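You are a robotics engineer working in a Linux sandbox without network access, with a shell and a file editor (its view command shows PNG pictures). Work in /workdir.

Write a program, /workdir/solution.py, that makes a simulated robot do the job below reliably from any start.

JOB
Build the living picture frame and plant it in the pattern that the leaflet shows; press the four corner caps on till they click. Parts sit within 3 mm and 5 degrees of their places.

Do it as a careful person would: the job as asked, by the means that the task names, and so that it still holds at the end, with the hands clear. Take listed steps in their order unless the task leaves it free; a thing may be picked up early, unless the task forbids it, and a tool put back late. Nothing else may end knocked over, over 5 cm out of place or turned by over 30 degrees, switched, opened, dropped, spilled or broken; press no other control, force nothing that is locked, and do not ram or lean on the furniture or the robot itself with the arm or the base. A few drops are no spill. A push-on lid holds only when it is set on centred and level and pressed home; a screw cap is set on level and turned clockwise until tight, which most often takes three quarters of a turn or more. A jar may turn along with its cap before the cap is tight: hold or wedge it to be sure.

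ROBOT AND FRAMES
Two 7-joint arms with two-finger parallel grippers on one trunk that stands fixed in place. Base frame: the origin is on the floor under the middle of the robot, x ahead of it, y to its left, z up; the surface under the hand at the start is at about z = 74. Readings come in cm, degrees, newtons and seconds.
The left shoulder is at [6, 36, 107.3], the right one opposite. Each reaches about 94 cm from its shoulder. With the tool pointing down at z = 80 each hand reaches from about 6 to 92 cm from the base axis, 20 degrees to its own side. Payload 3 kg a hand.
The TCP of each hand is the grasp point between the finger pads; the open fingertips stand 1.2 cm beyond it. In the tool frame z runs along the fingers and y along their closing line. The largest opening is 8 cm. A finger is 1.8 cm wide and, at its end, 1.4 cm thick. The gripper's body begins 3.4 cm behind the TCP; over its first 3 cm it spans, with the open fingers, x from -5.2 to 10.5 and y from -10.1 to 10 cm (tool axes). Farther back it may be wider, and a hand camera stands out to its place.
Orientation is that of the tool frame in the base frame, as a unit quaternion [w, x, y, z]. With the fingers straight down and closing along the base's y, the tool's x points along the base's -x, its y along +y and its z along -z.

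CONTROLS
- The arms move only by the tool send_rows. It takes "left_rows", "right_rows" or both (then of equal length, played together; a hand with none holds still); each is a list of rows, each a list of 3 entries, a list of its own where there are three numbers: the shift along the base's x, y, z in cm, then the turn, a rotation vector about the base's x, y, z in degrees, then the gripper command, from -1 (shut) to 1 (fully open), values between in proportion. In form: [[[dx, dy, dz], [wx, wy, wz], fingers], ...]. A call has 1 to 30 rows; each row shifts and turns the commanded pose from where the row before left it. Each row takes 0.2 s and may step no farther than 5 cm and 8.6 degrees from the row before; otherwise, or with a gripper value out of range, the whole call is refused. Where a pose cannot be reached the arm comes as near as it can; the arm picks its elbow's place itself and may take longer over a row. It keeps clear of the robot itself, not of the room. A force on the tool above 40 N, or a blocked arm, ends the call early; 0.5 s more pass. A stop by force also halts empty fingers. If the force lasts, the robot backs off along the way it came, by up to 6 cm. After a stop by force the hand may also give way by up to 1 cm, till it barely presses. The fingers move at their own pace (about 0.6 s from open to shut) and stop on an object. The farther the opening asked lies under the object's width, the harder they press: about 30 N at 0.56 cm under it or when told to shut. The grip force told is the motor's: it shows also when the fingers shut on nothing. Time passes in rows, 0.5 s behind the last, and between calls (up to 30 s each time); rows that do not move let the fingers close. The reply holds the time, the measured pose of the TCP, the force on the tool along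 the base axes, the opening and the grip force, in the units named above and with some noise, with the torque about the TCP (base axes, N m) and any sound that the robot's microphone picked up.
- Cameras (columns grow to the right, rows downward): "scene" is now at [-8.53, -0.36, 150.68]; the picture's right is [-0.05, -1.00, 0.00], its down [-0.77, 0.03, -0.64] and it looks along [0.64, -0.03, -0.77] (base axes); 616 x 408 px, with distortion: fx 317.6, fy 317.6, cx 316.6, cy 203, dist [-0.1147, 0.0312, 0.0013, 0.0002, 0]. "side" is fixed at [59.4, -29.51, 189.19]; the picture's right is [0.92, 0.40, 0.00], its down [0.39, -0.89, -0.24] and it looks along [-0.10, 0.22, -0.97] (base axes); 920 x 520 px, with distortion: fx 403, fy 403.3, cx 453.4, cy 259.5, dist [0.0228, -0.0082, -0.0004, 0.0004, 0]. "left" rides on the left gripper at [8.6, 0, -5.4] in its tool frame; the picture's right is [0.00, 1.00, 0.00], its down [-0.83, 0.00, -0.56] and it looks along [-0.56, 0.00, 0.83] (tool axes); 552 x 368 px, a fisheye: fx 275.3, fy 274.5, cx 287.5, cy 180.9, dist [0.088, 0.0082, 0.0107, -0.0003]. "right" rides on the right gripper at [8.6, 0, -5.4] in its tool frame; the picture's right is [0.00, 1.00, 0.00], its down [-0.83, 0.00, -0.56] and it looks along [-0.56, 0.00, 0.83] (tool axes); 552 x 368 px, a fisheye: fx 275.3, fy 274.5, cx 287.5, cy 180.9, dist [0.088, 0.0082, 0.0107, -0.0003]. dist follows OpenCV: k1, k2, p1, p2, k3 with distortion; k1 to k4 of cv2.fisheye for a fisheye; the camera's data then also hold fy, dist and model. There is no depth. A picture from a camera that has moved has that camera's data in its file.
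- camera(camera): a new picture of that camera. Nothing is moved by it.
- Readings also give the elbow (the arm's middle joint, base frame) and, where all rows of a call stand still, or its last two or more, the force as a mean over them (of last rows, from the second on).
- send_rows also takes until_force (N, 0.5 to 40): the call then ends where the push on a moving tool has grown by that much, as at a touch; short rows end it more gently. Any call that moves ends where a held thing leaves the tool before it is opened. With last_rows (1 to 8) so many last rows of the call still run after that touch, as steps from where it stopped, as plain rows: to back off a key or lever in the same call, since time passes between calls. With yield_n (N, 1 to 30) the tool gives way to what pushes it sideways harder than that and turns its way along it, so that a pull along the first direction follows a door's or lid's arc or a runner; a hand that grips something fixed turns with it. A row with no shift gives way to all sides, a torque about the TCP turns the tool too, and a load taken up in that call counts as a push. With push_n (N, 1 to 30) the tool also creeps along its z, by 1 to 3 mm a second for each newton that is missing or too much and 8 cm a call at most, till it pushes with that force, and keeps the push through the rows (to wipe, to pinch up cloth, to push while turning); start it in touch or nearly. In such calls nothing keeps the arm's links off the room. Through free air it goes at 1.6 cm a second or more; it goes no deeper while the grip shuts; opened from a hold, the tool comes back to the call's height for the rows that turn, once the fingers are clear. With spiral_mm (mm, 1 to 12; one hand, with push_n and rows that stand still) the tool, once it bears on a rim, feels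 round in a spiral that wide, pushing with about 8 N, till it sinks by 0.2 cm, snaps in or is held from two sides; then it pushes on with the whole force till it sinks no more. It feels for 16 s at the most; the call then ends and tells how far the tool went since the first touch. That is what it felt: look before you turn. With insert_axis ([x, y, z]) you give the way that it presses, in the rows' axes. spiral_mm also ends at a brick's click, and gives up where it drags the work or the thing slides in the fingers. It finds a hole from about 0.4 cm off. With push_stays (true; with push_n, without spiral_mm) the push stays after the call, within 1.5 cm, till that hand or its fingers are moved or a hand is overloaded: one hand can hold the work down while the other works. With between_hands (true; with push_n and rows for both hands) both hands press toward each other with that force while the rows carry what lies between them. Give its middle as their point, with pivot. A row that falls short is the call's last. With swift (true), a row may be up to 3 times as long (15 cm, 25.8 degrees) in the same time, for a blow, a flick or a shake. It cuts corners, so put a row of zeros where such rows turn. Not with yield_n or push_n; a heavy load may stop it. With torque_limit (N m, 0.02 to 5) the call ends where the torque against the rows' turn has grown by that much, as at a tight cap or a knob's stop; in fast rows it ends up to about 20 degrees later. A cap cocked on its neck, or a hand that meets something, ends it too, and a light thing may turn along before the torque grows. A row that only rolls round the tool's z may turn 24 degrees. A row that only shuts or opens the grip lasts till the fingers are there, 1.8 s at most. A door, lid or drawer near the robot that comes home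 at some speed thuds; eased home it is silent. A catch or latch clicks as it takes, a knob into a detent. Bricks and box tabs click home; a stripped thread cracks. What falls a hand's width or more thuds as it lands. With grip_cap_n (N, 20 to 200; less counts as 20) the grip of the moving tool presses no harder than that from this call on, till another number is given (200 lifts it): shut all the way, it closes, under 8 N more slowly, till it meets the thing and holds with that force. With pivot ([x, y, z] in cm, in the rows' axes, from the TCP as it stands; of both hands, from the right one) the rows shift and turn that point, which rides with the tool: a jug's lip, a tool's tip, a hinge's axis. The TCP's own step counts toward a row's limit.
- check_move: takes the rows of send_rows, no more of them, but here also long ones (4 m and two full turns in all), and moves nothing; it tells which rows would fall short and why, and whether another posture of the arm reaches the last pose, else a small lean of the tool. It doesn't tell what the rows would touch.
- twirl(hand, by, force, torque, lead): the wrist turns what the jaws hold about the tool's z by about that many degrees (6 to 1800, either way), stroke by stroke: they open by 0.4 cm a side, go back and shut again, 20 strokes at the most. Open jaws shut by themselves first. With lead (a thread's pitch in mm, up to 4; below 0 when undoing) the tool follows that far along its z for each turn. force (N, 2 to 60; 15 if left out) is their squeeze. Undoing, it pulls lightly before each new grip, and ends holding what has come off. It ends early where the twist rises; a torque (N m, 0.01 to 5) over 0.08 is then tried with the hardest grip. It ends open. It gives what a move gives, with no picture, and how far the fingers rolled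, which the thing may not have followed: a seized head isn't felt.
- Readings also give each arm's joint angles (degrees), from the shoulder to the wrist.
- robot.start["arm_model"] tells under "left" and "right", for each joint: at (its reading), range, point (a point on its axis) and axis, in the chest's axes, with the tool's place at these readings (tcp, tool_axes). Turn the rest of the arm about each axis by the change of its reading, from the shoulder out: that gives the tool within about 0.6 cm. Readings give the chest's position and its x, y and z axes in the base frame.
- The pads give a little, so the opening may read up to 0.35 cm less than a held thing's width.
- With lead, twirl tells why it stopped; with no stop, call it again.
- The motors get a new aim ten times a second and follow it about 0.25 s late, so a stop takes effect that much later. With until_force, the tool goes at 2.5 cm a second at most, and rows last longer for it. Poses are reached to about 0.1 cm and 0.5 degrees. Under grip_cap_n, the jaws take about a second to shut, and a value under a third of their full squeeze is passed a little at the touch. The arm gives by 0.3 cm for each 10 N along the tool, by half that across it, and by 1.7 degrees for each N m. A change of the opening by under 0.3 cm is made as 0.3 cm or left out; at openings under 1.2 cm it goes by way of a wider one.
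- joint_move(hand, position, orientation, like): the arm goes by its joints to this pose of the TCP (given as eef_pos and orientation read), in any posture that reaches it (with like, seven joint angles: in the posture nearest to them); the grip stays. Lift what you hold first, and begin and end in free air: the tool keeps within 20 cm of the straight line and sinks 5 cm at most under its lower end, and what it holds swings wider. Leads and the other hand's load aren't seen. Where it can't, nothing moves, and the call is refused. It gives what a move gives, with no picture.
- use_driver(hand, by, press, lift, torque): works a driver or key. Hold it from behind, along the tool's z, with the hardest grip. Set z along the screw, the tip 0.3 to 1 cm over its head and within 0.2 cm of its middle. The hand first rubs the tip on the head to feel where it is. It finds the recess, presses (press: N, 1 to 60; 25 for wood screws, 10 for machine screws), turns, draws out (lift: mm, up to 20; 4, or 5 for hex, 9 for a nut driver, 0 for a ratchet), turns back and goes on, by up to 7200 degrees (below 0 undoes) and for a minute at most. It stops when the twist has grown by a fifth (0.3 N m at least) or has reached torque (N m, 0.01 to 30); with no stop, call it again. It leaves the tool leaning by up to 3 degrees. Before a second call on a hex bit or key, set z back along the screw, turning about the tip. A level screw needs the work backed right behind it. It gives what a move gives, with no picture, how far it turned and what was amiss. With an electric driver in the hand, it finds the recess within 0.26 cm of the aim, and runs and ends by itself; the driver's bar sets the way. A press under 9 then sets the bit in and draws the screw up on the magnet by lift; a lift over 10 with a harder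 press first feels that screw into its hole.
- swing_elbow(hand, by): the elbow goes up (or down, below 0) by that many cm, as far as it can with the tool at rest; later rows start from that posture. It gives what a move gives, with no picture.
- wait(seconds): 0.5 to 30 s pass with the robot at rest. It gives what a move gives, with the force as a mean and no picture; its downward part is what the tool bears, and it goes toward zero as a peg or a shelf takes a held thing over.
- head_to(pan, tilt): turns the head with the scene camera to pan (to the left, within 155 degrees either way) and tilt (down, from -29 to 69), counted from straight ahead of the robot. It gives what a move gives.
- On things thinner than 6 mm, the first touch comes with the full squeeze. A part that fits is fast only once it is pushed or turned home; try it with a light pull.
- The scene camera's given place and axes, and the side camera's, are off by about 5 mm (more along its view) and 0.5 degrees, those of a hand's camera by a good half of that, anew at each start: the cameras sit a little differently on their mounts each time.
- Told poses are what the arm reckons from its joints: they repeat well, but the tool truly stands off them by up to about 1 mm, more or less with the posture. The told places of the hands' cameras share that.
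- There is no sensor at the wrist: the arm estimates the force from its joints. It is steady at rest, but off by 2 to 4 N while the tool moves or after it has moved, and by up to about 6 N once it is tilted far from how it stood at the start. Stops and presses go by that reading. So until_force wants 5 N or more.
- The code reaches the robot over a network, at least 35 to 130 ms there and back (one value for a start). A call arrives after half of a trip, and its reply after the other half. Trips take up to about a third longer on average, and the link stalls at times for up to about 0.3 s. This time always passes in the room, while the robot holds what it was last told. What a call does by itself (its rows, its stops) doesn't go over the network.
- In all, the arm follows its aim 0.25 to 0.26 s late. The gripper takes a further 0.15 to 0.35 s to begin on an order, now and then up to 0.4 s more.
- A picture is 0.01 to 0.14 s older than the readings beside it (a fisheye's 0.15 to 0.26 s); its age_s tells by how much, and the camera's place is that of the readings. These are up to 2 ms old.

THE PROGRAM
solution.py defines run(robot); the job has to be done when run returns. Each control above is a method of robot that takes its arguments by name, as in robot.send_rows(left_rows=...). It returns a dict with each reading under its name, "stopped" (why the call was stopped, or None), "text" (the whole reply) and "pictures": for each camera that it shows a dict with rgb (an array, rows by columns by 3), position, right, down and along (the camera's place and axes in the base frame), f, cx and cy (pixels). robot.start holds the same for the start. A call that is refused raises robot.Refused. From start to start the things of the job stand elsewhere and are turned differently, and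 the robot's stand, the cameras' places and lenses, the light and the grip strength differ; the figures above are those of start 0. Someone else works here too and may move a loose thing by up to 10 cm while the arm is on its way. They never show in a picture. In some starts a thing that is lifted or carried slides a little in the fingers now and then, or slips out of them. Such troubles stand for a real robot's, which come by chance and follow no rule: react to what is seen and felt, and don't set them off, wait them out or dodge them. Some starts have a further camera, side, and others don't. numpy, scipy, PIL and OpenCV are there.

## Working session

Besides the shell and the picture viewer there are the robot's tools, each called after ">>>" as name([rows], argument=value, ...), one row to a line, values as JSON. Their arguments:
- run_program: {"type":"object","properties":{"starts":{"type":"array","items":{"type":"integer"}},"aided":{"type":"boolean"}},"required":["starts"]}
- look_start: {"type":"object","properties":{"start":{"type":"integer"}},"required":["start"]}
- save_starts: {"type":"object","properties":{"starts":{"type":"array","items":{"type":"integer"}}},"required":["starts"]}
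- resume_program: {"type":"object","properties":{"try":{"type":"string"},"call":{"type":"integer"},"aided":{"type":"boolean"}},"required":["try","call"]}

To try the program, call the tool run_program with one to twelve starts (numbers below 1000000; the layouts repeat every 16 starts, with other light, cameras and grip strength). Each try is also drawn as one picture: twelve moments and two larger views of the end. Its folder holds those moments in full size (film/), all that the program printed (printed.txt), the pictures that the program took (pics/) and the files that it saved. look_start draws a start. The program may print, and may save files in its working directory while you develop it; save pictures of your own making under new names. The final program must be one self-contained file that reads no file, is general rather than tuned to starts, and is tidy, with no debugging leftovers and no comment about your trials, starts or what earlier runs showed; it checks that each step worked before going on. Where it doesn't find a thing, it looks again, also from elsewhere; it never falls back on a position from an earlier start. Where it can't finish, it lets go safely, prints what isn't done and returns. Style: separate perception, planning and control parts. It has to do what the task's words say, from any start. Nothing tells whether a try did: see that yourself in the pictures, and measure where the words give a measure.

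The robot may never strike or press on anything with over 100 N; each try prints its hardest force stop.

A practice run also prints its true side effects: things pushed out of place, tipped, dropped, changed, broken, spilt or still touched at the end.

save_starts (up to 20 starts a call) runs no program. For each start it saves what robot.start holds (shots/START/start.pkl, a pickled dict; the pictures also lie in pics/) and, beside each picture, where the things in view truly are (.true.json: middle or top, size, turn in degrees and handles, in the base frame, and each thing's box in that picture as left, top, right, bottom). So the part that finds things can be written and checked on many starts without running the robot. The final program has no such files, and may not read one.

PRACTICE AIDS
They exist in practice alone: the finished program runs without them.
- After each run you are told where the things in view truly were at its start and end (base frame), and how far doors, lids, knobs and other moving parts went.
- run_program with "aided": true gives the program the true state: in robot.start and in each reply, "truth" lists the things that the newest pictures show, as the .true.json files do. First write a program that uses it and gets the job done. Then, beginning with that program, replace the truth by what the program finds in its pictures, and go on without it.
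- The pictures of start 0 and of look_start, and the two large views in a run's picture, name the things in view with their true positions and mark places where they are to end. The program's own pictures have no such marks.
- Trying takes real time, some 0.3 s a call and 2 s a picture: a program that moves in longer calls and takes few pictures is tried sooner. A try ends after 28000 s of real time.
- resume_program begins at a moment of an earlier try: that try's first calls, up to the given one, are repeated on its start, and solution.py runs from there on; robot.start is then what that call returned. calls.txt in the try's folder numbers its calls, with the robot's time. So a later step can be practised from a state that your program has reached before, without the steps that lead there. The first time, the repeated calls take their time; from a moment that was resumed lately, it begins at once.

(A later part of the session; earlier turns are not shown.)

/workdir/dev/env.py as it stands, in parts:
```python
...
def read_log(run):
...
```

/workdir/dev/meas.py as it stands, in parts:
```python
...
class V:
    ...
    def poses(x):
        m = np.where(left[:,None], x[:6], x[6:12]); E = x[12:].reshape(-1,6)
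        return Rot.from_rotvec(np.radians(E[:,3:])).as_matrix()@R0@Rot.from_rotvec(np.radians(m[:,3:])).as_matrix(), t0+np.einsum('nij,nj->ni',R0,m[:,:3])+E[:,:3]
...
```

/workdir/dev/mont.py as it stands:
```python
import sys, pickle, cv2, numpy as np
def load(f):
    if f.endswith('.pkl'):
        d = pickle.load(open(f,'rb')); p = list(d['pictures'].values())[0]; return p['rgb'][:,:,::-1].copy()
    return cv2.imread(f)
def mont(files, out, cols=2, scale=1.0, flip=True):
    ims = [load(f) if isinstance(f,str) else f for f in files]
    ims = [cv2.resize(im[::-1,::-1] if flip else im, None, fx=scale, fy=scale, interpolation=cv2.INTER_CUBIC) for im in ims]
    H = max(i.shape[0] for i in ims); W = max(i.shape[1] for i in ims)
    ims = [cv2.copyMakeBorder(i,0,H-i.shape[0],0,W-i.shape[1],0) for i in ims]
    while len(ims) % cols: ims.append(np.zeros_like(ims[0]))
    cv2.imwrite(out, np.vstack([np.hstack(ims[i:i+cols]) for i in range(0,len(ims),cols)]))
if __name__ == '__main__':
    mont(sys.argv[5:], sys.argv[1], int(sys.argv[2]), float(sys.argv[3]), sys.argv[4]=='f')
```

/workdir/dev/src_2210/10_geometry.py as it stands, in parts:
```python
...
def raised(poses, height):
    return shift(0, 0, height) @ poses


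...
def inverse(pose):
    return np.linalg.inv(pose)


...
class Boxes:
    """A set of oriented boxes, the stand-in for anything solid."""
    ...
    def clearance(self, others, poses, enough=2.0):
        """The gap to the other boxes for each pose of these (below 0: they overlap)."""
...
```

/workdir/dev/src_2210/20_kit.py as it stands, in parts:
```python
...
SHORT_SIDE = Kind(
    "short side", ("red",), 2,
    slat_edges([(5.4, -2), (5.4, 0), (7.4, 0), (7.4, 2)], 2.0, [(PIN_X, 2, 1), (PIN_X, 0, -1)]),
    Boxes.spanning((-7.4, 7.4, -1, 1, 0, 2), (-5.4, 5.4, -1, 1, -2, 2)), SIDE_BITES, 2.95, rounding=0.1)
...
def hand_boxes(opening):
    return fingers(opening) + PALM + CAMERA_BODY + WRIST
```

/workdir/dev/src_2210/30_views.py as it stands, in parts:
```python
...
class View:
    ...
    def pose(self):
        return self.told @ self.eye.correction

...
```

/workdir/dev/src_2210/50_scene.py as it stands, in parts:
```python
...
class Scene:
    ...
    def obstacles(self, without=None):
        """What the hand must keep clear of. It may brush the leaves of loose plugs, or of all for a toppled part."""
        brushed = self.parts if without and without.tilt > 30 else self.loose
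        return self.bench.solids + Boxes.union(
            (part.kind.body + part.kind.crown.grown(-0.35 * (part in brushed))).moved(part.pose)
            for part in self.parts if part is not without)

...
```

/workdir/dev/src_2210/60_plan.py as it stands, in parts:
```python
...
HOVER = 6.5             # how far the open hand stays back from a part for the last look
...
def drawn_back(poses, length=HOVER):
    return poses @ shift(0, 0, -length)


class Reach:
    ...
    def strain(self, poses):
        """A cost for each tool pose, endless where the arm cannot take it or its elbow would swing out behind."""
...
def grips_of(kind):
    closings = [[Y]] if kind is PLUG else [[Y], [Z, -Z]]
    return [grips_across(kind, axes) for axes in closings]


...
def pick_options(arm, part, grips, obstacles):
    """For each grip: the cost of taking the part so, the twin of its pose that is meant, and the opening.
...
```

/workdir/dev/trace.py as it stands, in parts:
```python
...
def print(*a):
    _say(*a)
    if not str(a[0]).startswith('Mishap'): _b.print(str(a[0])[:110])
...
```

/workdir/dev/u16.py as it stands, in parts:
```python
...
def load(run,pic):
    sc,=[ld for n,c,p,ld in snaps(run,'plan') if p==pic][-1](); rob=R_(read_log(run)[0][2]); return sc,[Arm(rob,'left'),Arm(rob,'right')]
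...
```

```bash
cd /workdir; ls runs/048_start355/pics | grep png | awk 'NR>=34 && NR<=48' | tr '\n' ' '; sed -n 170,184p runs/048_start355/calls.txt | cut -c1-260; cat dev/u16.py; cat dev/env.py
```

```text
153_right.png 162_right.png 167_right.png 179_right.png 182_right.png 190_right.png 199_right.png 202_right.png 215_right.png 219_right.png 223_right.png 226_right.png 231_right.png 234_right.png 237_right.png 170 269.5 s camera
171 279.0 s send_rows
172 280.1 s wait
173 280.2 s camera
174 281.1 s send_rows
175 284.1 s send_rows
176 285.5 s send_rows
177 287.1 s send_rows
178 288.3 s wait
179 289.9 s send_rows
180 291.9 s send_rows
181 293.0 s send_rows
182 294.5 s send_rows
183 295.6 s wait
184 296.8 s wait
"""re-plan at plan snaps: run:pic"""
from env import *
import sys
class R_:
    def __init__(s,st): s.start=st
def leg(l, part):
    a, b, r = l.tool_at(part), l.goal @ l.grasp, l.arm.reach
    return f'{l.arm.name[0]} w{l.grips.width:.1f} c{l.cost:.1f} o{l.opening:.1f} k{l.skew:.0f} g{l.grasp[:3,3].round(1).tolist()} tilt {angle_between(a[:3,2],-Z):.0f}>{angle_between(b[:3,2],-Z):.0f} goal t{Part(PLUG,l.goal).tilt:.0f}'
def load(run,pic):
    sc,=[ld for n,c,p,ld in snaps(run,'plan') if p==pic][-1](); rob=R_(read_log(run)[0][2]); return sc,[Arm(rob,'left'),Arm(rob,'right')]
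if __name__=='__main__':
  for a in sys.argv[1:]:
    run,pic=a.split(':'); sc,arms=load(run,int(pic)); t0=time.time(); pl=plan_next(sc,arms)
    print(a,None if pl is None else (type(pl).__name__,pl.part.plant,pl.part.kind.name,round(pl.part.tilt),pl.slot is not None,[leg(l,pl.part) for l in getattr(pl,'legs',[])]),'%.0fs'%(time.time()-t0),flush=True)
  import resource; print('MB',resource.getrusage(0).ru_maxrss//1024)
import os
os.environ['OMP_NUM_THREADS']='1'; os.environ['OPENBLAS_NUM_THREADS']='1'
import sys, glob, pickle, json, time
sys.path.insert(0,'/workdir/dev')
for _f in sorted(glob.glob('/workdir/src/*.py')): exec(compile(open(_f).read(), _f, 'exec'), globals())
from mont import mont
np.set_printoptions(precision=2, suppress=True, linewidth=190)
def load_view(f, eyes):
    d = pickle.load(open(f,'rb')); h,p = list(d['pictures'].items())[0]
    if h=='scene': return View(p, eyes.setdefault(h,Eye()))
    return View(p, eyes.setdefault(h,Eye()), d['last'][h+'_eef_pos'], d['last'][h+'_grip_width'])
def truth(s): return json.load(open(f'/workdir/shots/{s%16}/pics/000_scene.true.json'))['things']
def true_board(s):
    c=[t for t in truth(s) if t['name']=='long divider'][0]['centre']; return shift(c[0]+15.5,c[1],76.1)
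def draw(view, items, scale=2, blockers=None, gamma=0.75):
    im = cv2.resize((255*(view.rgb[:,:,::-1]/255.)**gamma).astype(np.uint8),None,fx=scale,fy=scale,interpolation=cv2.INTER_CUBIC)
    for kind,pose in items:
        t = Trace(kind,pose,view,blockers or Boxes())
        for p,o in zip(t.pixels,t.outline): cv2.circle(im,tuple(np.round((p+.5)*scale-.5).astype(int).tolist()),1,(255,0,255) if o else (255,255,0),-1)
    return im
def six(p): return np.r_[p[:3,3], rotation_vector(p)]
STARTS=[17,18,19,20,21,25,27,30,31]
def kind_of(name):
    return LONG_SIDE if name=='long frame side' else SHORT_SIDE if name=='short frame side' else LONG_DIVIDER if name=='long divider' else SHORT_DIVIDER if name=='short divider' else PLUG if 'plug' in name else None
def true_parts(s):
    out=[]
    for t in truth(s):
        k=kind_of(t['name'])
        if k is None: continue
        p=shift(t['centre'])@turn(Z,t['yaw'])
        if k is PLUG: p=p@shift(0,0,1.5-t['size'][2]/2)
        out.append((k,p,t['name'],t['tilt']))
    return out
def calibrated(s):
    cal=pickle.load(open('/workdir/dev/cal.pkl','rb')); eyes={'left':Eye(),'right':Eye()}
    eyes['left'].correction=cal[s,'L'][1]; eyes['right'].correction=cal[s,'R'][1]
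    eyes['left'].mat_colour=cal[s,'L'][2]; eyes['right'].mat_colour=cal[s,'R'][2]
    return eyes, cal[s,'R'][0]
PAL=dict(mat=(0,90,0),table=(230,230,230),grey=(130,130,130),red=(0,0,255),pale=(0,170,255),soil=(0,0,0),brass=(255,255,0),gold=(0,255,255),green=(100,255,100),blue=(255,80,0),purple=(255,0,200))
def classmap(v): return np.uint8(np.clip(sum(v.material(m)[...,None]*PAL[m] for m in MATERIALS),0,255))
def DEBUG(*a): pass
def perr(kind,a,b):
    d=inverse(a)@b; ang=min(np.linalg.norm(rotation_vector(d@t)) for t in kind.twins); return np.r_[b[:3,3]-a[:3,3],ang]
def png_view(f, eye, opening):
    d=json.load(open(f[:-3]+'json')); d['rgb']=cv2.imread(f)[:,:,::-1]; v=View(d,eye)
    return View(d,eye,(v.told@inverse(CAMERA_MOUNT))[:3,3],opening)
def crop(view, items, point, half=45, scale=5, blockers=None):
    im=draw(view,items,scale,blockers); c=(view.project(np.asarray(point))*scale).astype(int); h=half*scale
    im=cv2.copyMakeBorder(im,h,h,h,h,0); c=np.clip(c,0,np.array(im.shape[1::-1])-2*h); return im[c[1]:c[1]+2*h,c[0]:c[0]+2*h]
def read_log(run):
    run=run if '/' in run else glob.glob(f'/workdir/runs/{run}*')[-1]
    out=[]; f=open(run+'/log.pkl','rb')
    while True:
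        try: out.append(pickle.load(f))
        except EOFError: break
    fs=sorted(glob.glob(run+'/pics/*.png'),key=lambda f:int(os.path.basename(f).split('_')[0])); fs=[f for f in fs if not os.path.basename(f).startswith('000_')]
    for n,(name,kw,r) in enumerate(out):
        for c,p in (r.get('pictures') or {}).items():
            p['file']=run+f'/pics/000_{c}.png' if n==0 else fs.pop(0) if fs else None
    return out

import io
def snaps(run, name=None):
    """yields (name, call, pic, loader); loader() gives the call's arguments"""
    run='/workdir/runs/'+run; f=open(run+'/snaps.pkl','rb')
    fs=sorted(glob.glob(run+'/pics/*.png'),key=lambda f:int(os.path.basename(f).split('_')[0])); fs=[x for x in fs if not os.path.basename(x).startswith('000_')]
    class U(pickle.Unpickler):
        def persistent_load(s,p):
            if p[0]=='class': return globals()[p[1]]
            if p[0]=='kind': return {k.name:k for k in KINDS+(BOARD,)}[p[1]]
            e=Eye(); e.correction=np.array(p[3]); e.mat_colour=np.array(p[4]); x=fs[p[1]-1]
            d=json.load(open(x[:-3]+'json')); d['rgb']=cv2.imread(x)[:,:,::-1]; v=View(d,e,*p[2]); v.pic=p[1]; v.file=x; return v
    while True:
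        try: n,c,p,b=pickle.load(f)
        except EOFError: return
        if name is None or n==name: yield n,c,p,(lambda b=b: U(io.BytesIO(b)).load())
```

```bash
cd /workdir/dev; cat > q1.py <<'E'
from env import *
run=sys.argv[1]; ids=list(map(int,sys.argv[2:]))
fs=sorted(glob.glob(f'/workdir/runs/{run}/pics/*.png'),key=lambda f:int(os.path.basename(f).split('_')[0])); fs=[x for x in fs if not os.path.basename(x).startswith('000_')]
ims=[cv2.imread(fs[i-1]) for i in ids]
ims=[(255*(i/255.)**.75).astype(np.uint8) for i in ims]
while len(ims)%3: ims.append(0*ims[0])
cv2.imwrite('/tmp/q.png',np.vstack([np.hstack(ims[i:i+3]) for i in range(0,len(ims),3)]))
E
python3 q1.py 048_start355 37 38 39 40 41 42; python3 - <<'E'
from env import *
L=read_log('/workdir/runs/048_start355')
for n in range(172,184):
    name,kw,r=L[n]
    rows=kw.get('right_rows')
    print(n,name,len(rows) if rows else '', np.round(r['right_eef_pos'],2), r['right_grip_width'], r['right_grip_force'], r['right_ft_force'], r.get('stopped'), rows and np.round(np.sum([x[0] for x in rows],0),2), rows and rows[-1][2])
E
```

```text
172 wait  [ 72.35 -47.44  82.8 ] 6.14 0.0 [0.3, 1.1, 2.1] None None NoneTraceback (most recent call last):
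  File "<stdin>", line 6, in <module>
KeyError: 'right_eef_pos'
```

View /tmp/q.png

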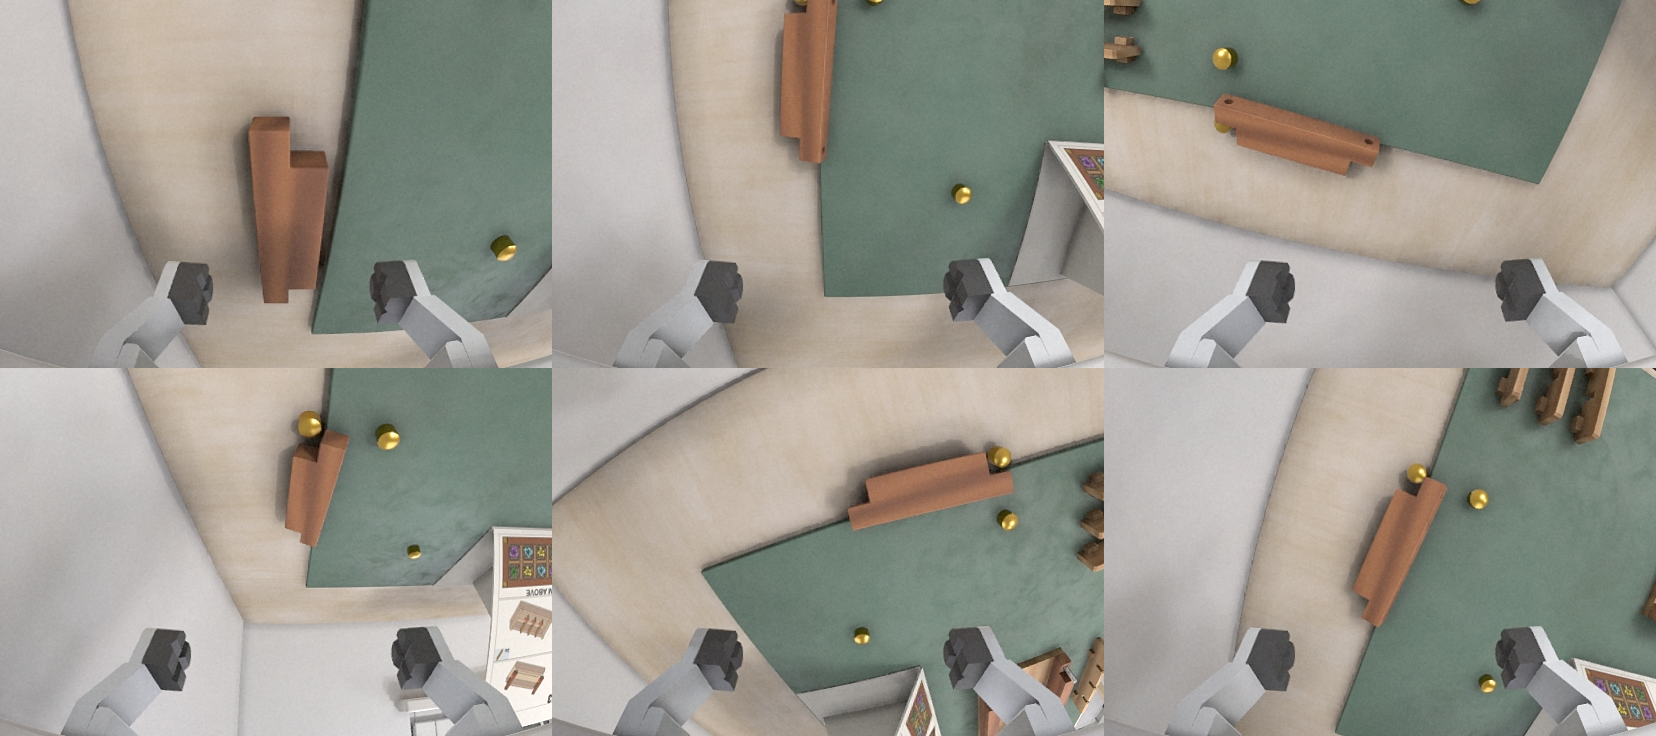

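```bash
cd /workdir/dev; cat > q2.py <<'E'
from u16 import *
sc,arms=load('048_start355',41)
part=[p for p in sc.loose if p.kind is SHORT_SIDE][0]
print(part.pose.round(2), part.tilt, sc.bench.level, sc.bench.mat, sc.bench.site[:3,3])
obs=sc.obstacles(part); arm=arms[1]
for g in grips_of(SHORT_SIDE):
    c,_,op,sk=pick_options(arm,part,g,obs); print(g.width,len(g.tools),np.isfinite(c).sum())
g=grips_of(SHORT_SIDE)[1]
for op in (g.width+2.2,g.width+.7):
  tools=((part.pose@SHORT_SIDE.twins)[:,None]@g.tools).reshape(-1,4,4); tools=tools[tools[:,2,2]<-.5]
  st=np.max([arm.reach.strain(s) for s in (tools,drawn_back(tools),raised(tools,HOVER))],0); tools=tools[np.isfinite(st)]
  print(op,len(tools))
  hand=hand_boxes(op)
  for name,b in (('all',obs),('furn',sc.bench.furniture if hasattr(sc.bench,'furniture') else obs)):
    gaps=np.array([hand.clearance(b,s,1.0) for s in (tools,drawn_back(tools),raised(tools,HOVER))]); i=np.argsort(-gaps.min(0))[:4]
    print(name,gaps[:,i].T.round(2).tolist())
  for j in range(len(obs.poses)):
    b=Boxes(obs.poses[j:j+1],obs.halves[j:j+1]); gg=[hand.clearance(b,s[i],1.0).min() for s in (tools,drawn_back(tools),raised(tools,HOVER))]
    if min(gg)<.3: print(j,obs.poses[j,:3,3],obs.halves[j],np.round(gg,2))
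  print((inverse(part.pose)@tools[i[0]]).round(2))
E
python3 q2.py; cat ../src/40_bench.py | head -120; sed -n 1,200p ../src/20_kit.py
```

```text
[[ -1.     0.     0.08  66.98]
 [  0.07  -0.28   0.96 -45.34]
 [  0.03   0.96   0.27  75.71]
 [  0.     0.     0.     1.  ]] 74.0448159964095 76.13614119750564 [-21.12  34.88 -45.12  44.88] [56.99  0.55 76.14]
2.0 1080 0
4.0 1868 0
6.2 1502
all [[0.28, -0.27, 1.0], [0.28, -0.27, 1.0], [0.28, -0.27, 1.0], [0.28, -0.27, 1.0]]
furn [[0.28, -0.27, 1.0], [0.28, -0.27, 1.0], [0.28, -0.27, 1.0], [0.28, -0.27, 1.0]]
1 [66.98  0.59 69.03] [50. 90.  5.] [0.28 1.   1.  ]
3 [ 57.36 -69.36 116.15] [60.   10.09 50.  ] [ 1.   -0.27  1.  ]
[[ 0.87  0.   -0.5   4.9 ]
 [-0.5   0.   -0.87  1.22]
 [ 0.    1.    0.   -0.  ]
 [ 0.    0.    0.    1.  ]]
4.7 1502
all [[-0.13, -0.06, 1.0], [-0.13, -0.06, 1.0], [-0.13, -0.06, 1.0], [-0.13, -0.06, 1.0]]
furn [[-0.13, -0.06, 1.0], [-0.13, -0.06, 1.0], [-0.13, -0.06, 1.0], [-0.13, -0.06, 1.0]]
0 [63.86  0.45 72.98] [28.   45.    1.95] [-0.09  1.    1.  ]
1 [66.98  0.59 69.03] [50. 90.  5.] [-0.13  1.    1.  ]
3 [ 57.36 -69.36 116.15] [60.   10.09 50.  ] [ 1.   -0.06  1.  ]
[[ 0.87  0.   -0.5   5.23]
 [-0.5   0.   -0.87  0.57]
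 [ 0.    1.    0.   -0.  ]
 [ 0.    0.    0.    1.  ]]
# ======================================================================
# Perception: the workplace
# ======================================================================

SURFACE_HEIGHT = 74.0


def spot_board(view):
    """Rough poses of the base board, the best first: a patch of pale wood in a ring of green mat."""
    step, level = 0.5, SURFACE_HEIGHT + MAT_THICKNESS + BOARD_THICKNESS
    grid = plane_grid(shift(62, 0, level), 45, 55, step)
    pixels = view.project(grid)
    redness = sample(view.colours(), pixels)[..., 0]
    redness = np.clip(redness - np.percentile(redness[view.frames(pixels)], 4), 0, 0.42)
    found = []
    for yaw in range(-40, 41, 5):
        x, y, _ = np.abs(np.moveaxis(plane_grid(turn(Z, -yaw), 20, 20, step), -1, 0))
        inside, ring = (x < 7) & (y < 13), (x < 11) & (y < 16.5) & ((x > 8.5) | (y > 14))
        score = cv2.filter2D(redness, -1, (inside / inside.sum() - ring / ring.sum()).astype(np.float32))
        found.append((score.max(), shift(grid.reshape(-1, 3)[score.argmax()]) @ turn(Z, yaw)))
    score, pose = max(found, key=lambda entry: entry[0])
    return pose if score > 0.17 else None


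def learn_mat_colour(board, views):
    """Takes the greenest third of what lies round the board for the mat's colour in this camera."""
    points = plane_grid(board @ shift(0, 0, -BOARD_THICKNESS), 14, 20, 0.7).reshape(-1, 3)
    colours = np.concatenate([sample(colour_of(view.smooth(2.0)), view.project(points[view.shows(points)]))
                              for view in views])
    green = colours[colours[:, 0] < np.percentile(colours[:, 0], 15) + 0.08]
    views[0].eye.mat_colour = np.median(green, axis=0)


def calibrate_on_board(guess, views, level_known=False):
    """The board's pose as this hand's camera sees it, or None; corrects the camera's mount on the way."""
    learn_mat_colour(guess, views)
    eye, results = views[0].eye, []
    for rise in (0.0,) if level_known else (0.0, -1.0, 1.0):
        eye.correction = np.eye(4)
        pose = fit_pose(BOARD, raised(guess, rise), views, (2, 2, 0.01, 0.03, 0.03, 5),
                        borders=(30, 18, 10, 6), edges=(), calibrate=True)
        pose = fit_pose(BOARD, pose, views, (1, 1, 0.01 if level_known else 1, 0.03, 0.03, 2),
                        (5, 4), (3, 2, 1.5, 1.5), calibrate=True)
        results.append((agreement(BOARD, pose, views, Boxes()), pose, eye.correction))
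    score, pose, eye.correction = max(results, key=lambda entry: entry[0])
    return pose if score > 0.75 else None


def ground_picture(views, grid, *materials):
    """For each point of a grid, the mean chance over the views that it shows these materials."""
    total, count = np.zeros(grid.shape[:2]), np.zeros(grid.shape[:2])
    for view in views:
        pixels = view.project(grid)
        seen = view.frames(pixels) * sample(view.unobstructed.astype(np.float32), pixels)
        total += seen * sample(view.material(*materials), pixels)
        count += seen
    return total / np.maximum(count, 1)


def measure_mat(board, views):
    """The mat's extent in the board's frame, as x0, x1, y0, y1."""
    step, half_x, half_y = 0.25, 45, 65
    grid = plane_grid(board @ shift(0, 0, -BOARD_THICKNESS), half_x, half_y, step)
    green = np.uint8(ground_picture(views, grid, "mat", "green") > 0.4)
    green = cv2.morphologyEx(green, cv2.MORPH_OPEN, np.ones((7, 7)))
    x, y = (np.flatnonzero(green.sum(axis) * step > 6) * step for axis in (1, 0))
    return np.r_[x[[0, -1]] - half_x, y[[0, -1]] - half_y] + np.tile((-step / 2, step / 2), 2)


def read_pattern(leaflet, view):
    """The plants of the leaflet's picture from above, far row first and each row from the left, or None."""
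    step = 0.06
    grid = plane_grid(leaflet, LEAFLET_SIZE[1] / 2 + 2, LEAFLET_SIZE[0] / 2 + 2, step)[::-1, ::-1]
    pixels = view.project(grid)
    seen = view.frames(pixels) & (sample(view.unobstructed.astype(np.float32), pixels) > 0.5)
    drawn = np.uint8(seen & (sample(view.material("red", "pale", "soil", "brass", "gold"), pixels) > 0.5))
    outlines, _ = cv2.findContours(cv2.morphologyEx(drawn, cv2.MORPH_CLOSE, np.ones((7, 7))),
                                   cv2.RETR_EXTERNAL, cv2.CHAIN_APPROX_SIMPLE)
    for outline in sorted(outlines, key=cv2.contourArea, reverse=True):
        left, top, width, height = cv2.boundingRect(outline)
        square_on = cv2.contourArea(cv2.convexHull(outline)) > 0.88 * width * height
        if not (square_on and width * step > 7 and 1.55 < width / height < 2.05):
            continue
        colours = sample(view.colours(), pixels)
        scale = np.array([height / 14.8, width / 26.4])
        plants = []
        for x, y in CELLS:
            row, column = np.array([top + height / 2, left + width / 2]) - scale * (x, y)
            patch = colours[int(row - scale[0]):int(row + scale[0]), int(column - scale[1]):int(column + scale[1])]
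            plants.append(np.median(patch[patch[..., 2] >= np.percentile(patch[..., 2], 60)], axis=0))
        names = name_plants(plants, PLANTS * 2)
        return names if all(names) else None
    return None


def name_plants(colours, names):
    """Shares the names out among these colours of leaves, by their hue; one that suits none gets no name."""
    hues = np.array([MATERIALS[name][0][:2] for name in names]) - GREY
    misfit = angle_between((np.array(colours)[:, :2] - GREY)[:, None], hues[None])
    return [names[column] if misfit[row, column] < 55 else "" for row, column in zip(*linear_sum_assignment(misfit))]


class Bench:
    """The base board, which may slide, and what stays in place: the mat, the table, the leaflet and the wall."""

    def __init__(self, board):
        self.board = board
        self.site = board       # where the board stood at first; the surroundings are given in this frame
        self.mat = (-25.0, 35.0, -45.0, 45.0)
        self.stands = Boxes()

    @property
    def level(self):
        return self.board[2, 3]

    @property
    def leaflet(self):
        foot = self.site @ shift(LEAFLET_GAP, 0, -BOARD_THICKNESS)
        return foot @ turn(Y, LEAFLET_LEAN - 90) @ shift(LEAFLET_SIZE[1] / 2, 0, 0)

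# ======================================================================
# The kit, the workplace and the hand
# ======================================================================

PIN_X, PIN_Y, PIN_HEIGHT = 6.4, 12.2, 4.95
BOARD_THICKNESS, GROOVE_DEPTH, FRAME_HEIGHT, CELL_PITCH = 1.2, 0.4, 4.0, 5.8
MAT_THICKNESS, WALL_GAP = 0.9, 14.7
CROWN_HEIGHT = 3.1   # of the middle of a plant's leaves, over the middle of its soil
LEAFLET_SIZE, LEAFLET_GAP, LEAFLET_LEAN = (42.0, 29.7), 15.3, 30.0


def outline_edges(rings, spacing):
    """Samples the edges of the solid that these closed rings span.

    Each row holds a point, the edge's direction and the normals of the two faces that meet there.
    """
    rings = np.asarray(rings, float)
    ahead = np.roll(rings, -1, axis=1)
    axis = unit(np.cross(rings[0], ahead[0]).sum(0))
    if axis @ (rings[-1] - rings[0]).mean(0) < 0:
        return outline_edges(rings[::-1], spacing)
    walls = unit(np.cross(ahead[:-1] - rings[:-1] + ahead[1:] - rings[1:], rings[1:] - rings[:-1]))
    lid = np.broadcast_to(axis, walls[:1].shape)
    faces = np.concatenate([-lid, walls, lid])
    edges = [(rings, ahead, faces[:-1], faces[1:]), (rings[:-1], rings[1:], walls, np.roll(walls, 1, axis=1))]
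    rows = []
    for group in edges:
        for start, end, first, second in zip(*(part.reshape(-1, 3) for part in group)):
            count = max(1, round(np.linalg.norm(end - start) / spacing))
            rows += [(start + (end - start) * (i + 0.5) / count, unit(end - start), first, second)
                     for i in range(count)]
    return np.array(rows)


def marking_edges(ring, normal, spacing):
    """Samples a closed line that lies in a face, such as the rim of a hole."""
    rows = []
    for start, end in zip(ring, np.roll(ring, -1, axis=0)):
        count = max(1, round(np.linalg.norm(end - start) / spacing))
        rows += [(start + (end - start) * (i + 0.5) / count, unit(end - start), normal, normal) for i in range(count)]
    return np.array(rows)


def circle(radius, x, y, z, count=16):
    angles = np.arange(count) * 2 * np.pi / count
    return np.stack([x + radius * np.cos(angles), y + radius * np.sin(angles), np.full(count, z)], axis=1)


def rectangle(half_x, half_y, z):
    return np.array([(-half_x, -half_y, z), (half_x, -half_y, z), (half_x, half_y, z), (-half_x, half_y, z)])


def rounded_square(half, radius, z):
    angles = np.radians([quarter * 90 + step * 30 for quarter in range(4) for step in range(4)])
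    centres = np.repeat([(1, 1), (-1, 1), (-1, -1), (1, -1)], 4, axis=0) * (half - radius)
    return np.c_[centres + radius * np.c_[np.cos(angles), np.sin(angles)], np.full(16, z)]


def round_block(radius, bottom, top):
    bar = Boxes.spanning((-radius, radius, -0.55 * radius, 0.55 * radius, bottom, top))
    return Boxes.union(bar.moved(turn(Z, angle)) for angle in (0, 60, 120))


def slat_edges(half_profile, thickness, holes=()):
    """A slat along x, from the half of its side view at positive x, listed from the bottom up."""
    profile = list(half_profile) + [(-x, z) for x, z in reversed(half_profile)]
    rings = [[(x, y, z) for x, z in profile] for y in (-thickness / 2, thickness / 2)]
    rims = [marking_edges(circle(0.39, side * x, 0, z, 12), Z * facing, 1.0)
            for x, z, facing in holes for side in (-1, 1)]
    return np.concatenate([outline_edges(rings, 0.45), *rims])


@dataclass(eq=False)
class Kind:
    """A sort of part. Its frame has x along its length and z up, as it sits in the finished picture."""
    name: str
    materials: tuple
    count: int
    edges: np.ndarray
    body: Boxes
    bites: tuple          # how far the fingertips may reach down it, the best first
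    entry: float          # how far over its seat it may first touch something
    symmetry: int = 2
    rounding: float = 0.0
    taper: float = 0.0    # how far it may rock between the pads, because its sides slant
    crown: Boxes = field(default_factory=Boxes)
    bearing: Boxes = None  # where flat pads get a hold on it, if that is not all of its body

    @cached_property
    def solid(self):
        return self.body + self.crown

    @cached_property
    def half(self):
        return np.abs(self.edges[:, 0]).max((0,))

    @cached_property
    def core(self):
        """Boxes that lie inside the body and may hide its edges."""
        return self.body.grown(-0.13) if self.is_slat else Boxes()

    @property
    def is_slat(self):
        return self.symmetry == 2

    @cached_property
    def rests(self):
        """The ways in which the part may lie: upright, on its side and upside down."""
        return np.array([turn(X, angle) for angle in (0, 90, 180)])

    def depth(self, poses):
        """How far the part's lowest point lies under its middle."""
        return -(poses[..., 2, :3] @ self.edges[::2, 0].T).min(-1)

    @cached_property
    def twins(self):
        """The turns that leave the part looking the same."""
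        return np.array([turn(Z, 360 * k / self.symmetry) for k in range(self.symmetry)])


def notch(middle):
    return [(middle + 0.65, 1.9), (middle + 0.45, 1.7), (middle + 0.45, 0.2),
            (middle - 0.45, 0.2), (middle - 0.45, 1.7), (middle - 0.65, 1.9)]


SIDE_BITES = (2.3, 1.7, 0.95, 0.62)
CAP_PROFILE = ((0.88, -0.76), (0.88, 0.44), (0.65, 0.64), (0.25, 0.76))
PLUG_PROFILE = ((1.85, -1.5), (2.04, -1.32), (2.27, 1.26), (2.18, 1.5))
LONG_SIDE = Kind(
    "long side", ("red",), 2,
    slat_edges([(13.2, -2), (13.2, 0), (11.2, 0), (11.2, 2)], 2.0, [(PIN_Y, 0, 1), (PIN_Y, -2, -1)]),
    Boxes.spanning((-13.2, 13.2, -1, 1, -2, 0), (-11.2, 11.2, -1, 1, -2, 2)), SIDE_BITES, 4.95, rounding=0.1)
SHORT_SIDE = Kind(
    "short side", ("red",), 2,
    slat_edges([(5.4, -2), (5.4, 0), (7.4, 0), (7.4, 2)], 2.0, [(PIN_X, 2, 1), (PIN_X, 0, -1)]),
    Boxes.spanning((-7.4, 7.4, -1, 1, 0, 2), (-5.4, 5.4, -1, 1, -2, 2)), SIDE_BITES, 2.95, rounding=0.1)
LONG_DIVIDER = Kind(
    "long divider", ("pale",), 1,
    slat_edges([(11.05, -1.9), (11.15, -1.8), (11.15, 1.65), (10.9, 1.9), *notch(CELL_PITCH), *notch(0)[:3]], 0.8),
    Boxes.spanning((-11.15, 11.15, -0.4, 0.4, -1.9, 0.2),
                   *[(side * a, side * b, -0.4, 0.4, -1.9, 1.9) for a, b in ((0.45, 5.35), (6.25, 11.15))
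                     for side in (-1, 1)]), (2.2, 1.6, 0.65), 4.4)
SHORT_DIVIDER = Kind(
    "short divider", ("pale",), 3,
    slat_edges([(0.45, 0), (0.45, -1.5), (0.65, -1.7), (5.15, -1.7), (5.3, -1.55), (5.3, 1.45), (5.05, 1.7)], 0.8),
    Boxes.spanning((-5.3, 5.3, -0.4, 0.4, 0, 1.7),
                   *[(side * 0.45, side * 5.3, -0.4, 0.4, -1.7, 1.7) for side in (-1, 1)]), (2.0, 1.5, 0.65), 4.0)
CAP = Kind(
    "cap", ("brass", "gold"), 4,
    np.concatenate([outline_edges([circle(radius, 0, 0, z, 24) for radius, z in CAP_PROFILE], 0.25),
                    marking_edges(circle(0.33, 0, 0, -0.76, 12), -Z, 1.0)]),
    round_block(0.85, -0.74, 0.74), (1.2, 1.4, 0.95), 0.95, symmetry=24,
    bearing=Boxes.spanning((-0.12, 0.12, -0.9, 0.9, -0.76, 0.44), (-0.25, 0.25, -0.25, 0.25, -0.76, 0.76)))
PLUG = Kind(
    "plug", ("soil",), 8,
    np.concatenate([outline_edges([rounded_square(half, 0.6, z) for half, z in PLUG_PROFILE], 0.3),
                    *[marking_edges(carry(side, np.array([(2.27, -1.6, 1.26), (2.27, 1.6, 1.26)])), side[:3, 0], 0.6)
                      for side in turn(Z, (0, 90, 180, 270))]]),
    Boxes.spanning((-2.22, 2.22, -1.85, 1.85, -1.45, 1.5), (-1.85, 1.85, -2.22, 2.22, -1.45, 1.5)),
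    (0.9, 2.2), 4.0, symmetry=4, taper=3.5,
    crown=Boxes.spanning((-0.5, 0.5, -0.5, 0.5, 1.5, 2.5)) + round_block(1.85, 2.2, 3.4) + round_block(1.35, 3.0, 4.45))
KINDS = (LONG_SIDE, SHORT_SIDE, CAP, LONG_DIVIDER, SHORT_DIVIDER, PLUG)

# The board's frame lies in the middle of its top, with x towards the leaflet and y to the left.
PINS = [(x * PIN_X, y * PIN_Y) for x in (1, -1) for y in (1, -1)]
CELLS = [(x * CELL_PITCH, y * CELL_PITCH) for x in (0.5, -0.5) for y in (1.5, 0.5, -0.5, -1.5)]
BOARD = Kind(
    "base board", ("pale",), 1,
    np.concatenate([outline_edges([rectangle(7.4, 13.2, z) for z in (-BOARD_THICKNESS, 0)], 0.5),
                    marking_edges(rectangle(0.45, 11.2, 0), Z, 0.7)]),
    Boxes.spanning((-7.4, 7.4, -13.2, 13.2, -BOARD_THICKNESS, 0)), (), 0.0,
    crown=Boxes.spanning(*[(x - 0.3, x + 0.3, y - 0.3, y + 0.3, 0, PIN_HEIGHT) for x, y in PINS]))

# The hand in the tool's frame.
FINGERTIP = 1.2
CAMERA_MOUNT = make_pose(np.array([(0, 1, 0), (-0.8274, 0, -0.5616), (-0.5616, 0, 0.8274)]).T, (8.6, 0, -5.4))
POINTING_DOWN = turn(Y, 180)
PALM = Boxes.spanning((-2.3, 2.3, -10.2, 10.2, -7.0, -3.4), (-3.2, 3.2, -10.4, 10.4, -11.5, -6.5),
                      (-5.2, -2.0, -1.9, 1.9, -8.1, -4.2))
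CAMERA_BODY = Boxes.spanning((7.3, 11.3, -1.7, 1.7, -8.4, -4.6), (3.0, 8.0, -1.0, 1.0, -10.0, -6.3))
WRIST = Boxes.spanning((-6.5, 6.5, -8.5, 8.5, -15.0, -10.5), (-5.5, 5.5, -5.5, 5.5, -29.0, -15.0))


def fingers(opening):
    inner = opening / 2
    one = Boxes.spanning((-0.9, 0.9, inner, inner + 1.45, -0.8, FINGERTIP),
                         (-1.05, 1.05, inner + 1.0, inner + 2.65, -3.5, -2.3))
    one += Boxes([shift(0, inner + 1.56, -0.72) @ turn(X, 19.4)], [(0.95, 0.5, 1.85)])
    return one + one.moved(turn(Z, 180))


def hand_boxes(opening):
    return fingers(opening) + PALM + CAMERA_BODY + WRIST
```

```bash
cd /workdir; cat src/70_control.py; sed -n 120,200p src/40_bench.py
```

```text
# ======================================================================
# Control: one arm
# ======================================================================

STRIDE, SWIVEL = 3.2, 7.5   # the longest shift and turn of a row in free air
TOUCH, FIRM = 8.0, 25.0     # newtons
PRESS_STEP = 0.22
GENTLE_GRIP, FULL_GRIP = 20, 200
USUAL_POSTURE = [10, -5, 0, 135, 0, 55, 10]


class Mishap(Exception):
    """A step did not go as planned. It names the place that is worth a new look, and a part that got lost."""

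    def __init__(self, message, place=None, lost=None):
        super().__init__(message)
        self.place, self.lost = place, lost


class Stranger(Mishap):
    """Something that is not on the list of parts lies where the hand is to go."""


def steps_between(poses):
    return np.c_[np.diff(poses[:, :3, 3], axis=0), rotation_vector(poses[1:] @ inverse(poses[:-1]))]


def pace_out(path, stride):
    """The shifts and turns of rows that follow the path, with a soft start and a soft end."""
    steps = steps_between(path)
    effort = np.maximum(np.linalg.norm(steps[:, :3], axis=1) / stride, np.linalg.norm(steps[:, 3:], axis=1) / SWIVEL)
    spent = np.r_[0, np.cumsum(effort + 1e-9)]
    for count in itertools.count(1):
        speeds = np.minimum(0.4 * np.minimum(np.arange(count) + 1, np.arange(count, 0, -1)), 1)
        if speeds.sum() >= spent[-1]:
            break
    marks = np.interp(np.r_[0, np.cumsum(speeds)] * spent[-1] / speeds.sum(), spent, np.arange(len(path)))
    index = np.minimum(marks.astype(int), len(steps) - 1)
    rest = small_motion(steps[index] * (marks - index)[:, None])
    return steps_between(make_pose(rest[:, :3, :3] @ path[index, :3, :3], path[index, :3, 3] + rest[:, :3, 3]))


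def part_way(start, end, share):
    step = inverse(start) @ end
    return start @ small_motion(share * np.r_[step[:3, 3], rotation_vector(step)])


def between_pads(kind, pose):
    """Where closing fingers leave a part that had this pose in the tool's frame: centred and square to them."""
    poses = pose @ kind.twins
    axes = np.concatenate([poses[:, :3, :3], -poses[:, :3, :3]]).transpose(0, 2, 1).reshape(-1, 3)
    pose = turned_in_place(pose, swing(axes[axes[:, 1].argmax()], Y))
    return shift(0, -pose[1, 3], 0) @ pose


class Arm:
    """An arm with its gripper and its camera, and the part that it holds."""

    def __init__(self, robot, name):
        self.robot, self.name = robot, name
        self.reach = Reach(np.add(robot.start["arm_model"][name]["point"][1], robot.start["chest position"]))
        self.eye = Eye()
        self.bias = np.zeros(3)          # where this arm reckons the board to be, less where the scene has it
        self.load, self.grasp, self.held_width = None, np.eye(4), 0.0
        self.first_view = None           # of a plug that it has taken level
        self.heard = ""
        self.read(robot.start)
        self.opening = self.width

    @property
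    def body(self):
        """The hand and its load, in the tool's frame."""
        load = self.load.kind.solid.moved(inverse(self.grasp)) if self.load else Boxes()
        return hand_boxes(max(self.width, self.opening)) + load

    def rise_over(self, goal):
        """How far the held part stands over this pose."""
        return (self.load.pose - goal)[2, 3]

    def read(self, reply):
        attitude = Rotation.from_quat(np.roll(reply[f"{self.name}_orientation"], -1)).as_matrix()
        self.pose = make_pose(attitude, reply[f"{self.name}_eef_pos"])
        self.width, self.force = reply[f"{self.name}_grip_width"], np.array(reply[f"{self.name}_ft_force"])
        self.winding = abs(reply[f"{self.name}_joint angles"][2])
        self.stopped = reply.get("stopped") or ""
        self.heard += " ".join(line for line in reply.get("text", "").splitlines() if "heard" in line)
        if part := self.load:
            part.pose = self.pose @ inverse(self.grasp)
            if self.width < self.held_width - 0.5 or "left the tool" in self.stopped:
                self.load = None
                raise Mishap(f"the {part.kind.name} slipped out of the fingers", part.place, part)

    def send(self, steps, **options):
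        grip = float(np.clip(self.opening / 4 - 1, -1, 1))
        rows = [[step[:3], step[3:], grip] for step in np.asarray(steps, float).tolist()]
        for first in range(0, len(rows), 30):
            self.read(self.robot.send_rows(**{f"{self.name}_rows": rows[first:first + 30]}, **options))
            if self.stopped:
                break

    def follow(self, path, stride=STRIDE):
        self.send(pace_out(path, stride))
        if not self.stopped and distance(self.pose, path[-1]) > 0.4:
            self.send(pace_out(np.array([self.pose, path[-1]]), stride))
        if self.stopped or distance(self.pose, path[-1]) > 1.0:
            self.reach.setbacks.append(path[-1])
            raise Mishap(f"the {self.name} arm did not get through: {self.stopped or 'it fell short'}")

    def go(self, goal, stride=STRIDE):
        self.follow(np.array([self.pose, goal]), stride)

    def raise_elbow(self):
        with suppress(self.robot.Refused):
            self.read(self.robot.swing_elbow(hand=self.name, by=20))

    def unwind(self, goal):
        """Goes to the goal by the joints, into the arm's usual posture."""
        orientation = np.roll(Rotation.from_matrix(goal[:3, :3]).as_quat(), 1).tolist()
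        with suppress(self.robot.Refused):
            self.read(self.robot.joint_move(hand=self.name, position=goal[:3, 3].tolist(), orientation=orientation,
                                            like=USUAL_POSTURE))

    def feel(self, goal, force=TOUCH, stride=0.3):
        """Moves towards the goal until something pushes back this hard; tells whether something did."""
        self.send(pace_out(np.array([self.pose, goal]), stride), until_force=force)
        return bool(self.stopped)

    def feel_for_way(self):
        """Bears down lightly and feels round in a small spiral until what the hand holds sinks in."""
        self.send(np.zeros((4, 6)), push_n=10, spiral_mm=2.5, insert_axis=[0, 0, -1])

    def bear_down(self, force):
        """Presses down until something snaps home or this force is reached, and eases off again."""
        steps, self.stopped = 0, ""
        while "snap" not in self.heard and not self.stopped and steps < 12 and self.force[2] < force:
            self.send([(0, 0, -PRESS_STEP, 0, 0, 0)])
            steps += 1
        if steps > 1 and not self.stopped:
            self.send([(0, 0, (steps - 1) * PRESS_STEP, 0, 0, 0)])

    def settle(self):
        for _ in range(4):
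            before = self.pose
            self.read(self.robot.wait(seconds=0.6))
            if distance(before, self.pose) < 0.05:
                break

    def look(self):
        self.settle()
        picture = self.robot.camera(camera=self.name)["pictures"][self.name]
        return View(picture, self.eye, self.pose[:3, 3], self.width)

    def set_opening(self, opening, **options):
        self.opening = opening
        self.send(np.zeros((1, 6)), **options)

    def take_hold(self, part, grips, stands_level):
        """Shuts the fingers on a part and checks its width."""
        self.set_opening(0.0, grip_cap_n=GENTLE_GRIP if part.kind is PLUG else FULL_GRIP)
        self.settle()
        if not -0.4 - grips.slack < self.width - grips.width < 0.3:
            raise Mishap(f"the fingers did not close on the {part.kind.name}", part.place, part)
        self.load, self.held_width = part, self.width
        held = inverse(self.pose) @ part.pose
        self.grasp = inverse(held if grips.slack else between_pads(part.kind, held))
        self.first_view = self.look() if part.kind is PLUG and stands_level else None

    def holds_plug_true(self, view):
        """Whether the hand holds a plug that stood level when it was taken and has not moved in the fingers since."""
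        return self.first_view is not None and speck_drift(self.load, self.first_view, view) < 2.2

    def let_go(self, opening):
        self.load = None
        self.set_opening(opening)

    @property
    def screen(self):
        return Boxes([self.leaflet @ shift(0, 0, -0.3)], [(LEAFLET_SIZE[1] / 2, LEAFLET_SIZE[0] / 2, 0.3)])

    @property
    def solids(self):
        mat, table = -BOARD_THICKNESS, -BOARD_THICKNESS - MAT_THICKNESS
        trays = (-5, 60, self.mat[3] + 8, self.mat[3] + 50, table, table + 5)
        wall = (-60, 60, -80, self.mat[2] - WALL_GAP, -10, 90)
        fixed = Boxes.spanning((*self.mat, table - 3, mat), (-40, 60, -90, 90, table - 10, table), trays, wall)
        return fixed.moved(self.site) + BOARD.solid.moved(self.board) + self.stands + self.screen

    @property
    def clutter(self):
        """The layer over the table in which a part may be, wherever it has been moved to."""
        return Boxes.spanning((-40, 60, -90, 90, -10, 5.6)).moved(self.site)

    def add_stand(self, divider):
        """Notes the four little blocks that an upright divider stands between."""
        x = 0.7 * divider.kind.half[0]
        blocks = Boxes.spanning(*[(end - 0.9, end + 0.9, -1.1, 1.1, 0, 0.9) for end in (-x, x)])
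        self.stands += blocks.moved(divider.pose @ shift(0, 0, -divider.kind.half[2]))

    def on_mat(self, points):
        on_site = carry(inverse(self.site), points)[..., :2]
        return ((on_site > self.mat[::2]) & (on_site < self.mat[1::2])).all(-1)

    def ground(self, points):
        """The height of the board, the mat or the table under each point."""
        off_board = (np.abs(carry(inverse(self.board), points)[..., :2]) > BOARD.half[:2]).any(-1)
        return self.level - BOARD_THICKNESS * off_board - MAT_THICKNESS * ~self.on_mat(points)
```

```bash
cd /workdir; cat dev/hyb.py; cat dev/build.py; cat dev/ed.py
```

```text
# usage: hyb.py RUN CALL [extras] -- builds a solution.py that replays RUN's log up to CALL and then drives the resumed robot
import sys; sys.path.insert(0,'/workdir/dev')
from build import source
s=source(['/workdir/dev/trace.py']+sys.argv[3:])+f'''
_run1 = run
def run(robot):
    import glob, os
    d = '/workdir/runs/{sys.argv[1]}'; f = open(d + '/log.pkl', 'rb'); L = [_pickle.load(f) for _ in range({sys.argv[2]} + 1)]
    fs = sorted((x for x in glob.glob(d + '/pics/*.png') if not os.path.basename(x).startswith('000_')), key=lambda x: int(os.path.basename(x).split('_')[0]))
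    def full(r, first=False):
        r = dict(r)
        if r.get('pictures'): r['pictures'] = {{c: dict(p, rgb=cv2.imread(d + f'/pics/000_{{c}}.png' if first else fs.pop(0))[:, :, ::-1]) for c, p in r['pictures'].items()}}
        return r
    class H:
        Refused = robot.Refused; start = full(L[0][2], True); n = 0
        def __getattr__(s, name):
            def call(**kw):
                H.n += 1
                if H.n >= len(L): return getattr(robot, name)(**kw)
                if L[H.n][0] != name: raise SystemExit(f'diverged at {{H.n}}')
                return full(L[H.n][2])
            return call
    _run1(H())
'''
compile(s,'solution.py','exec'); open('/workdir/solution.py','w').write(s)
import glob, sys
def source(extra=()):
    return '\n\n'.join(open(f).read() for f in sorted(glob.glob('/workdir/src/*.py')) + list(extra))
if __name__ == '__main__':
    s = source(sys.argv[1:]); compile(s, 'solution.py', 'exec'); open('/workdir/solution.py', 'w').write(s); print(len(s.splitlines()), 'lines')
def ed(f, *pairs):
    p='/workdir/'+(f if '/' in f else 'src/'+f+'.py'); s=open(p).read()
    for a,b in zip(pairs[::2],pairs[1::2]):
        assert s.count(a)==1,(f,s.count(a),a[:80]); s=s.replace(a,b)
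    open(p,'w').write(s)
def between(f,a,b,new):
    p='/workdir/'+(f if '/' in f else 'src/'+f+'.py'); s=open(p).read(); assert s.count(a)==1,(f,s.count(a),a); i=s.index(a); j=s.index(b,i+1) if b else len(s)
    open(p,'w').write(s[:i]+new+s[j:])
```

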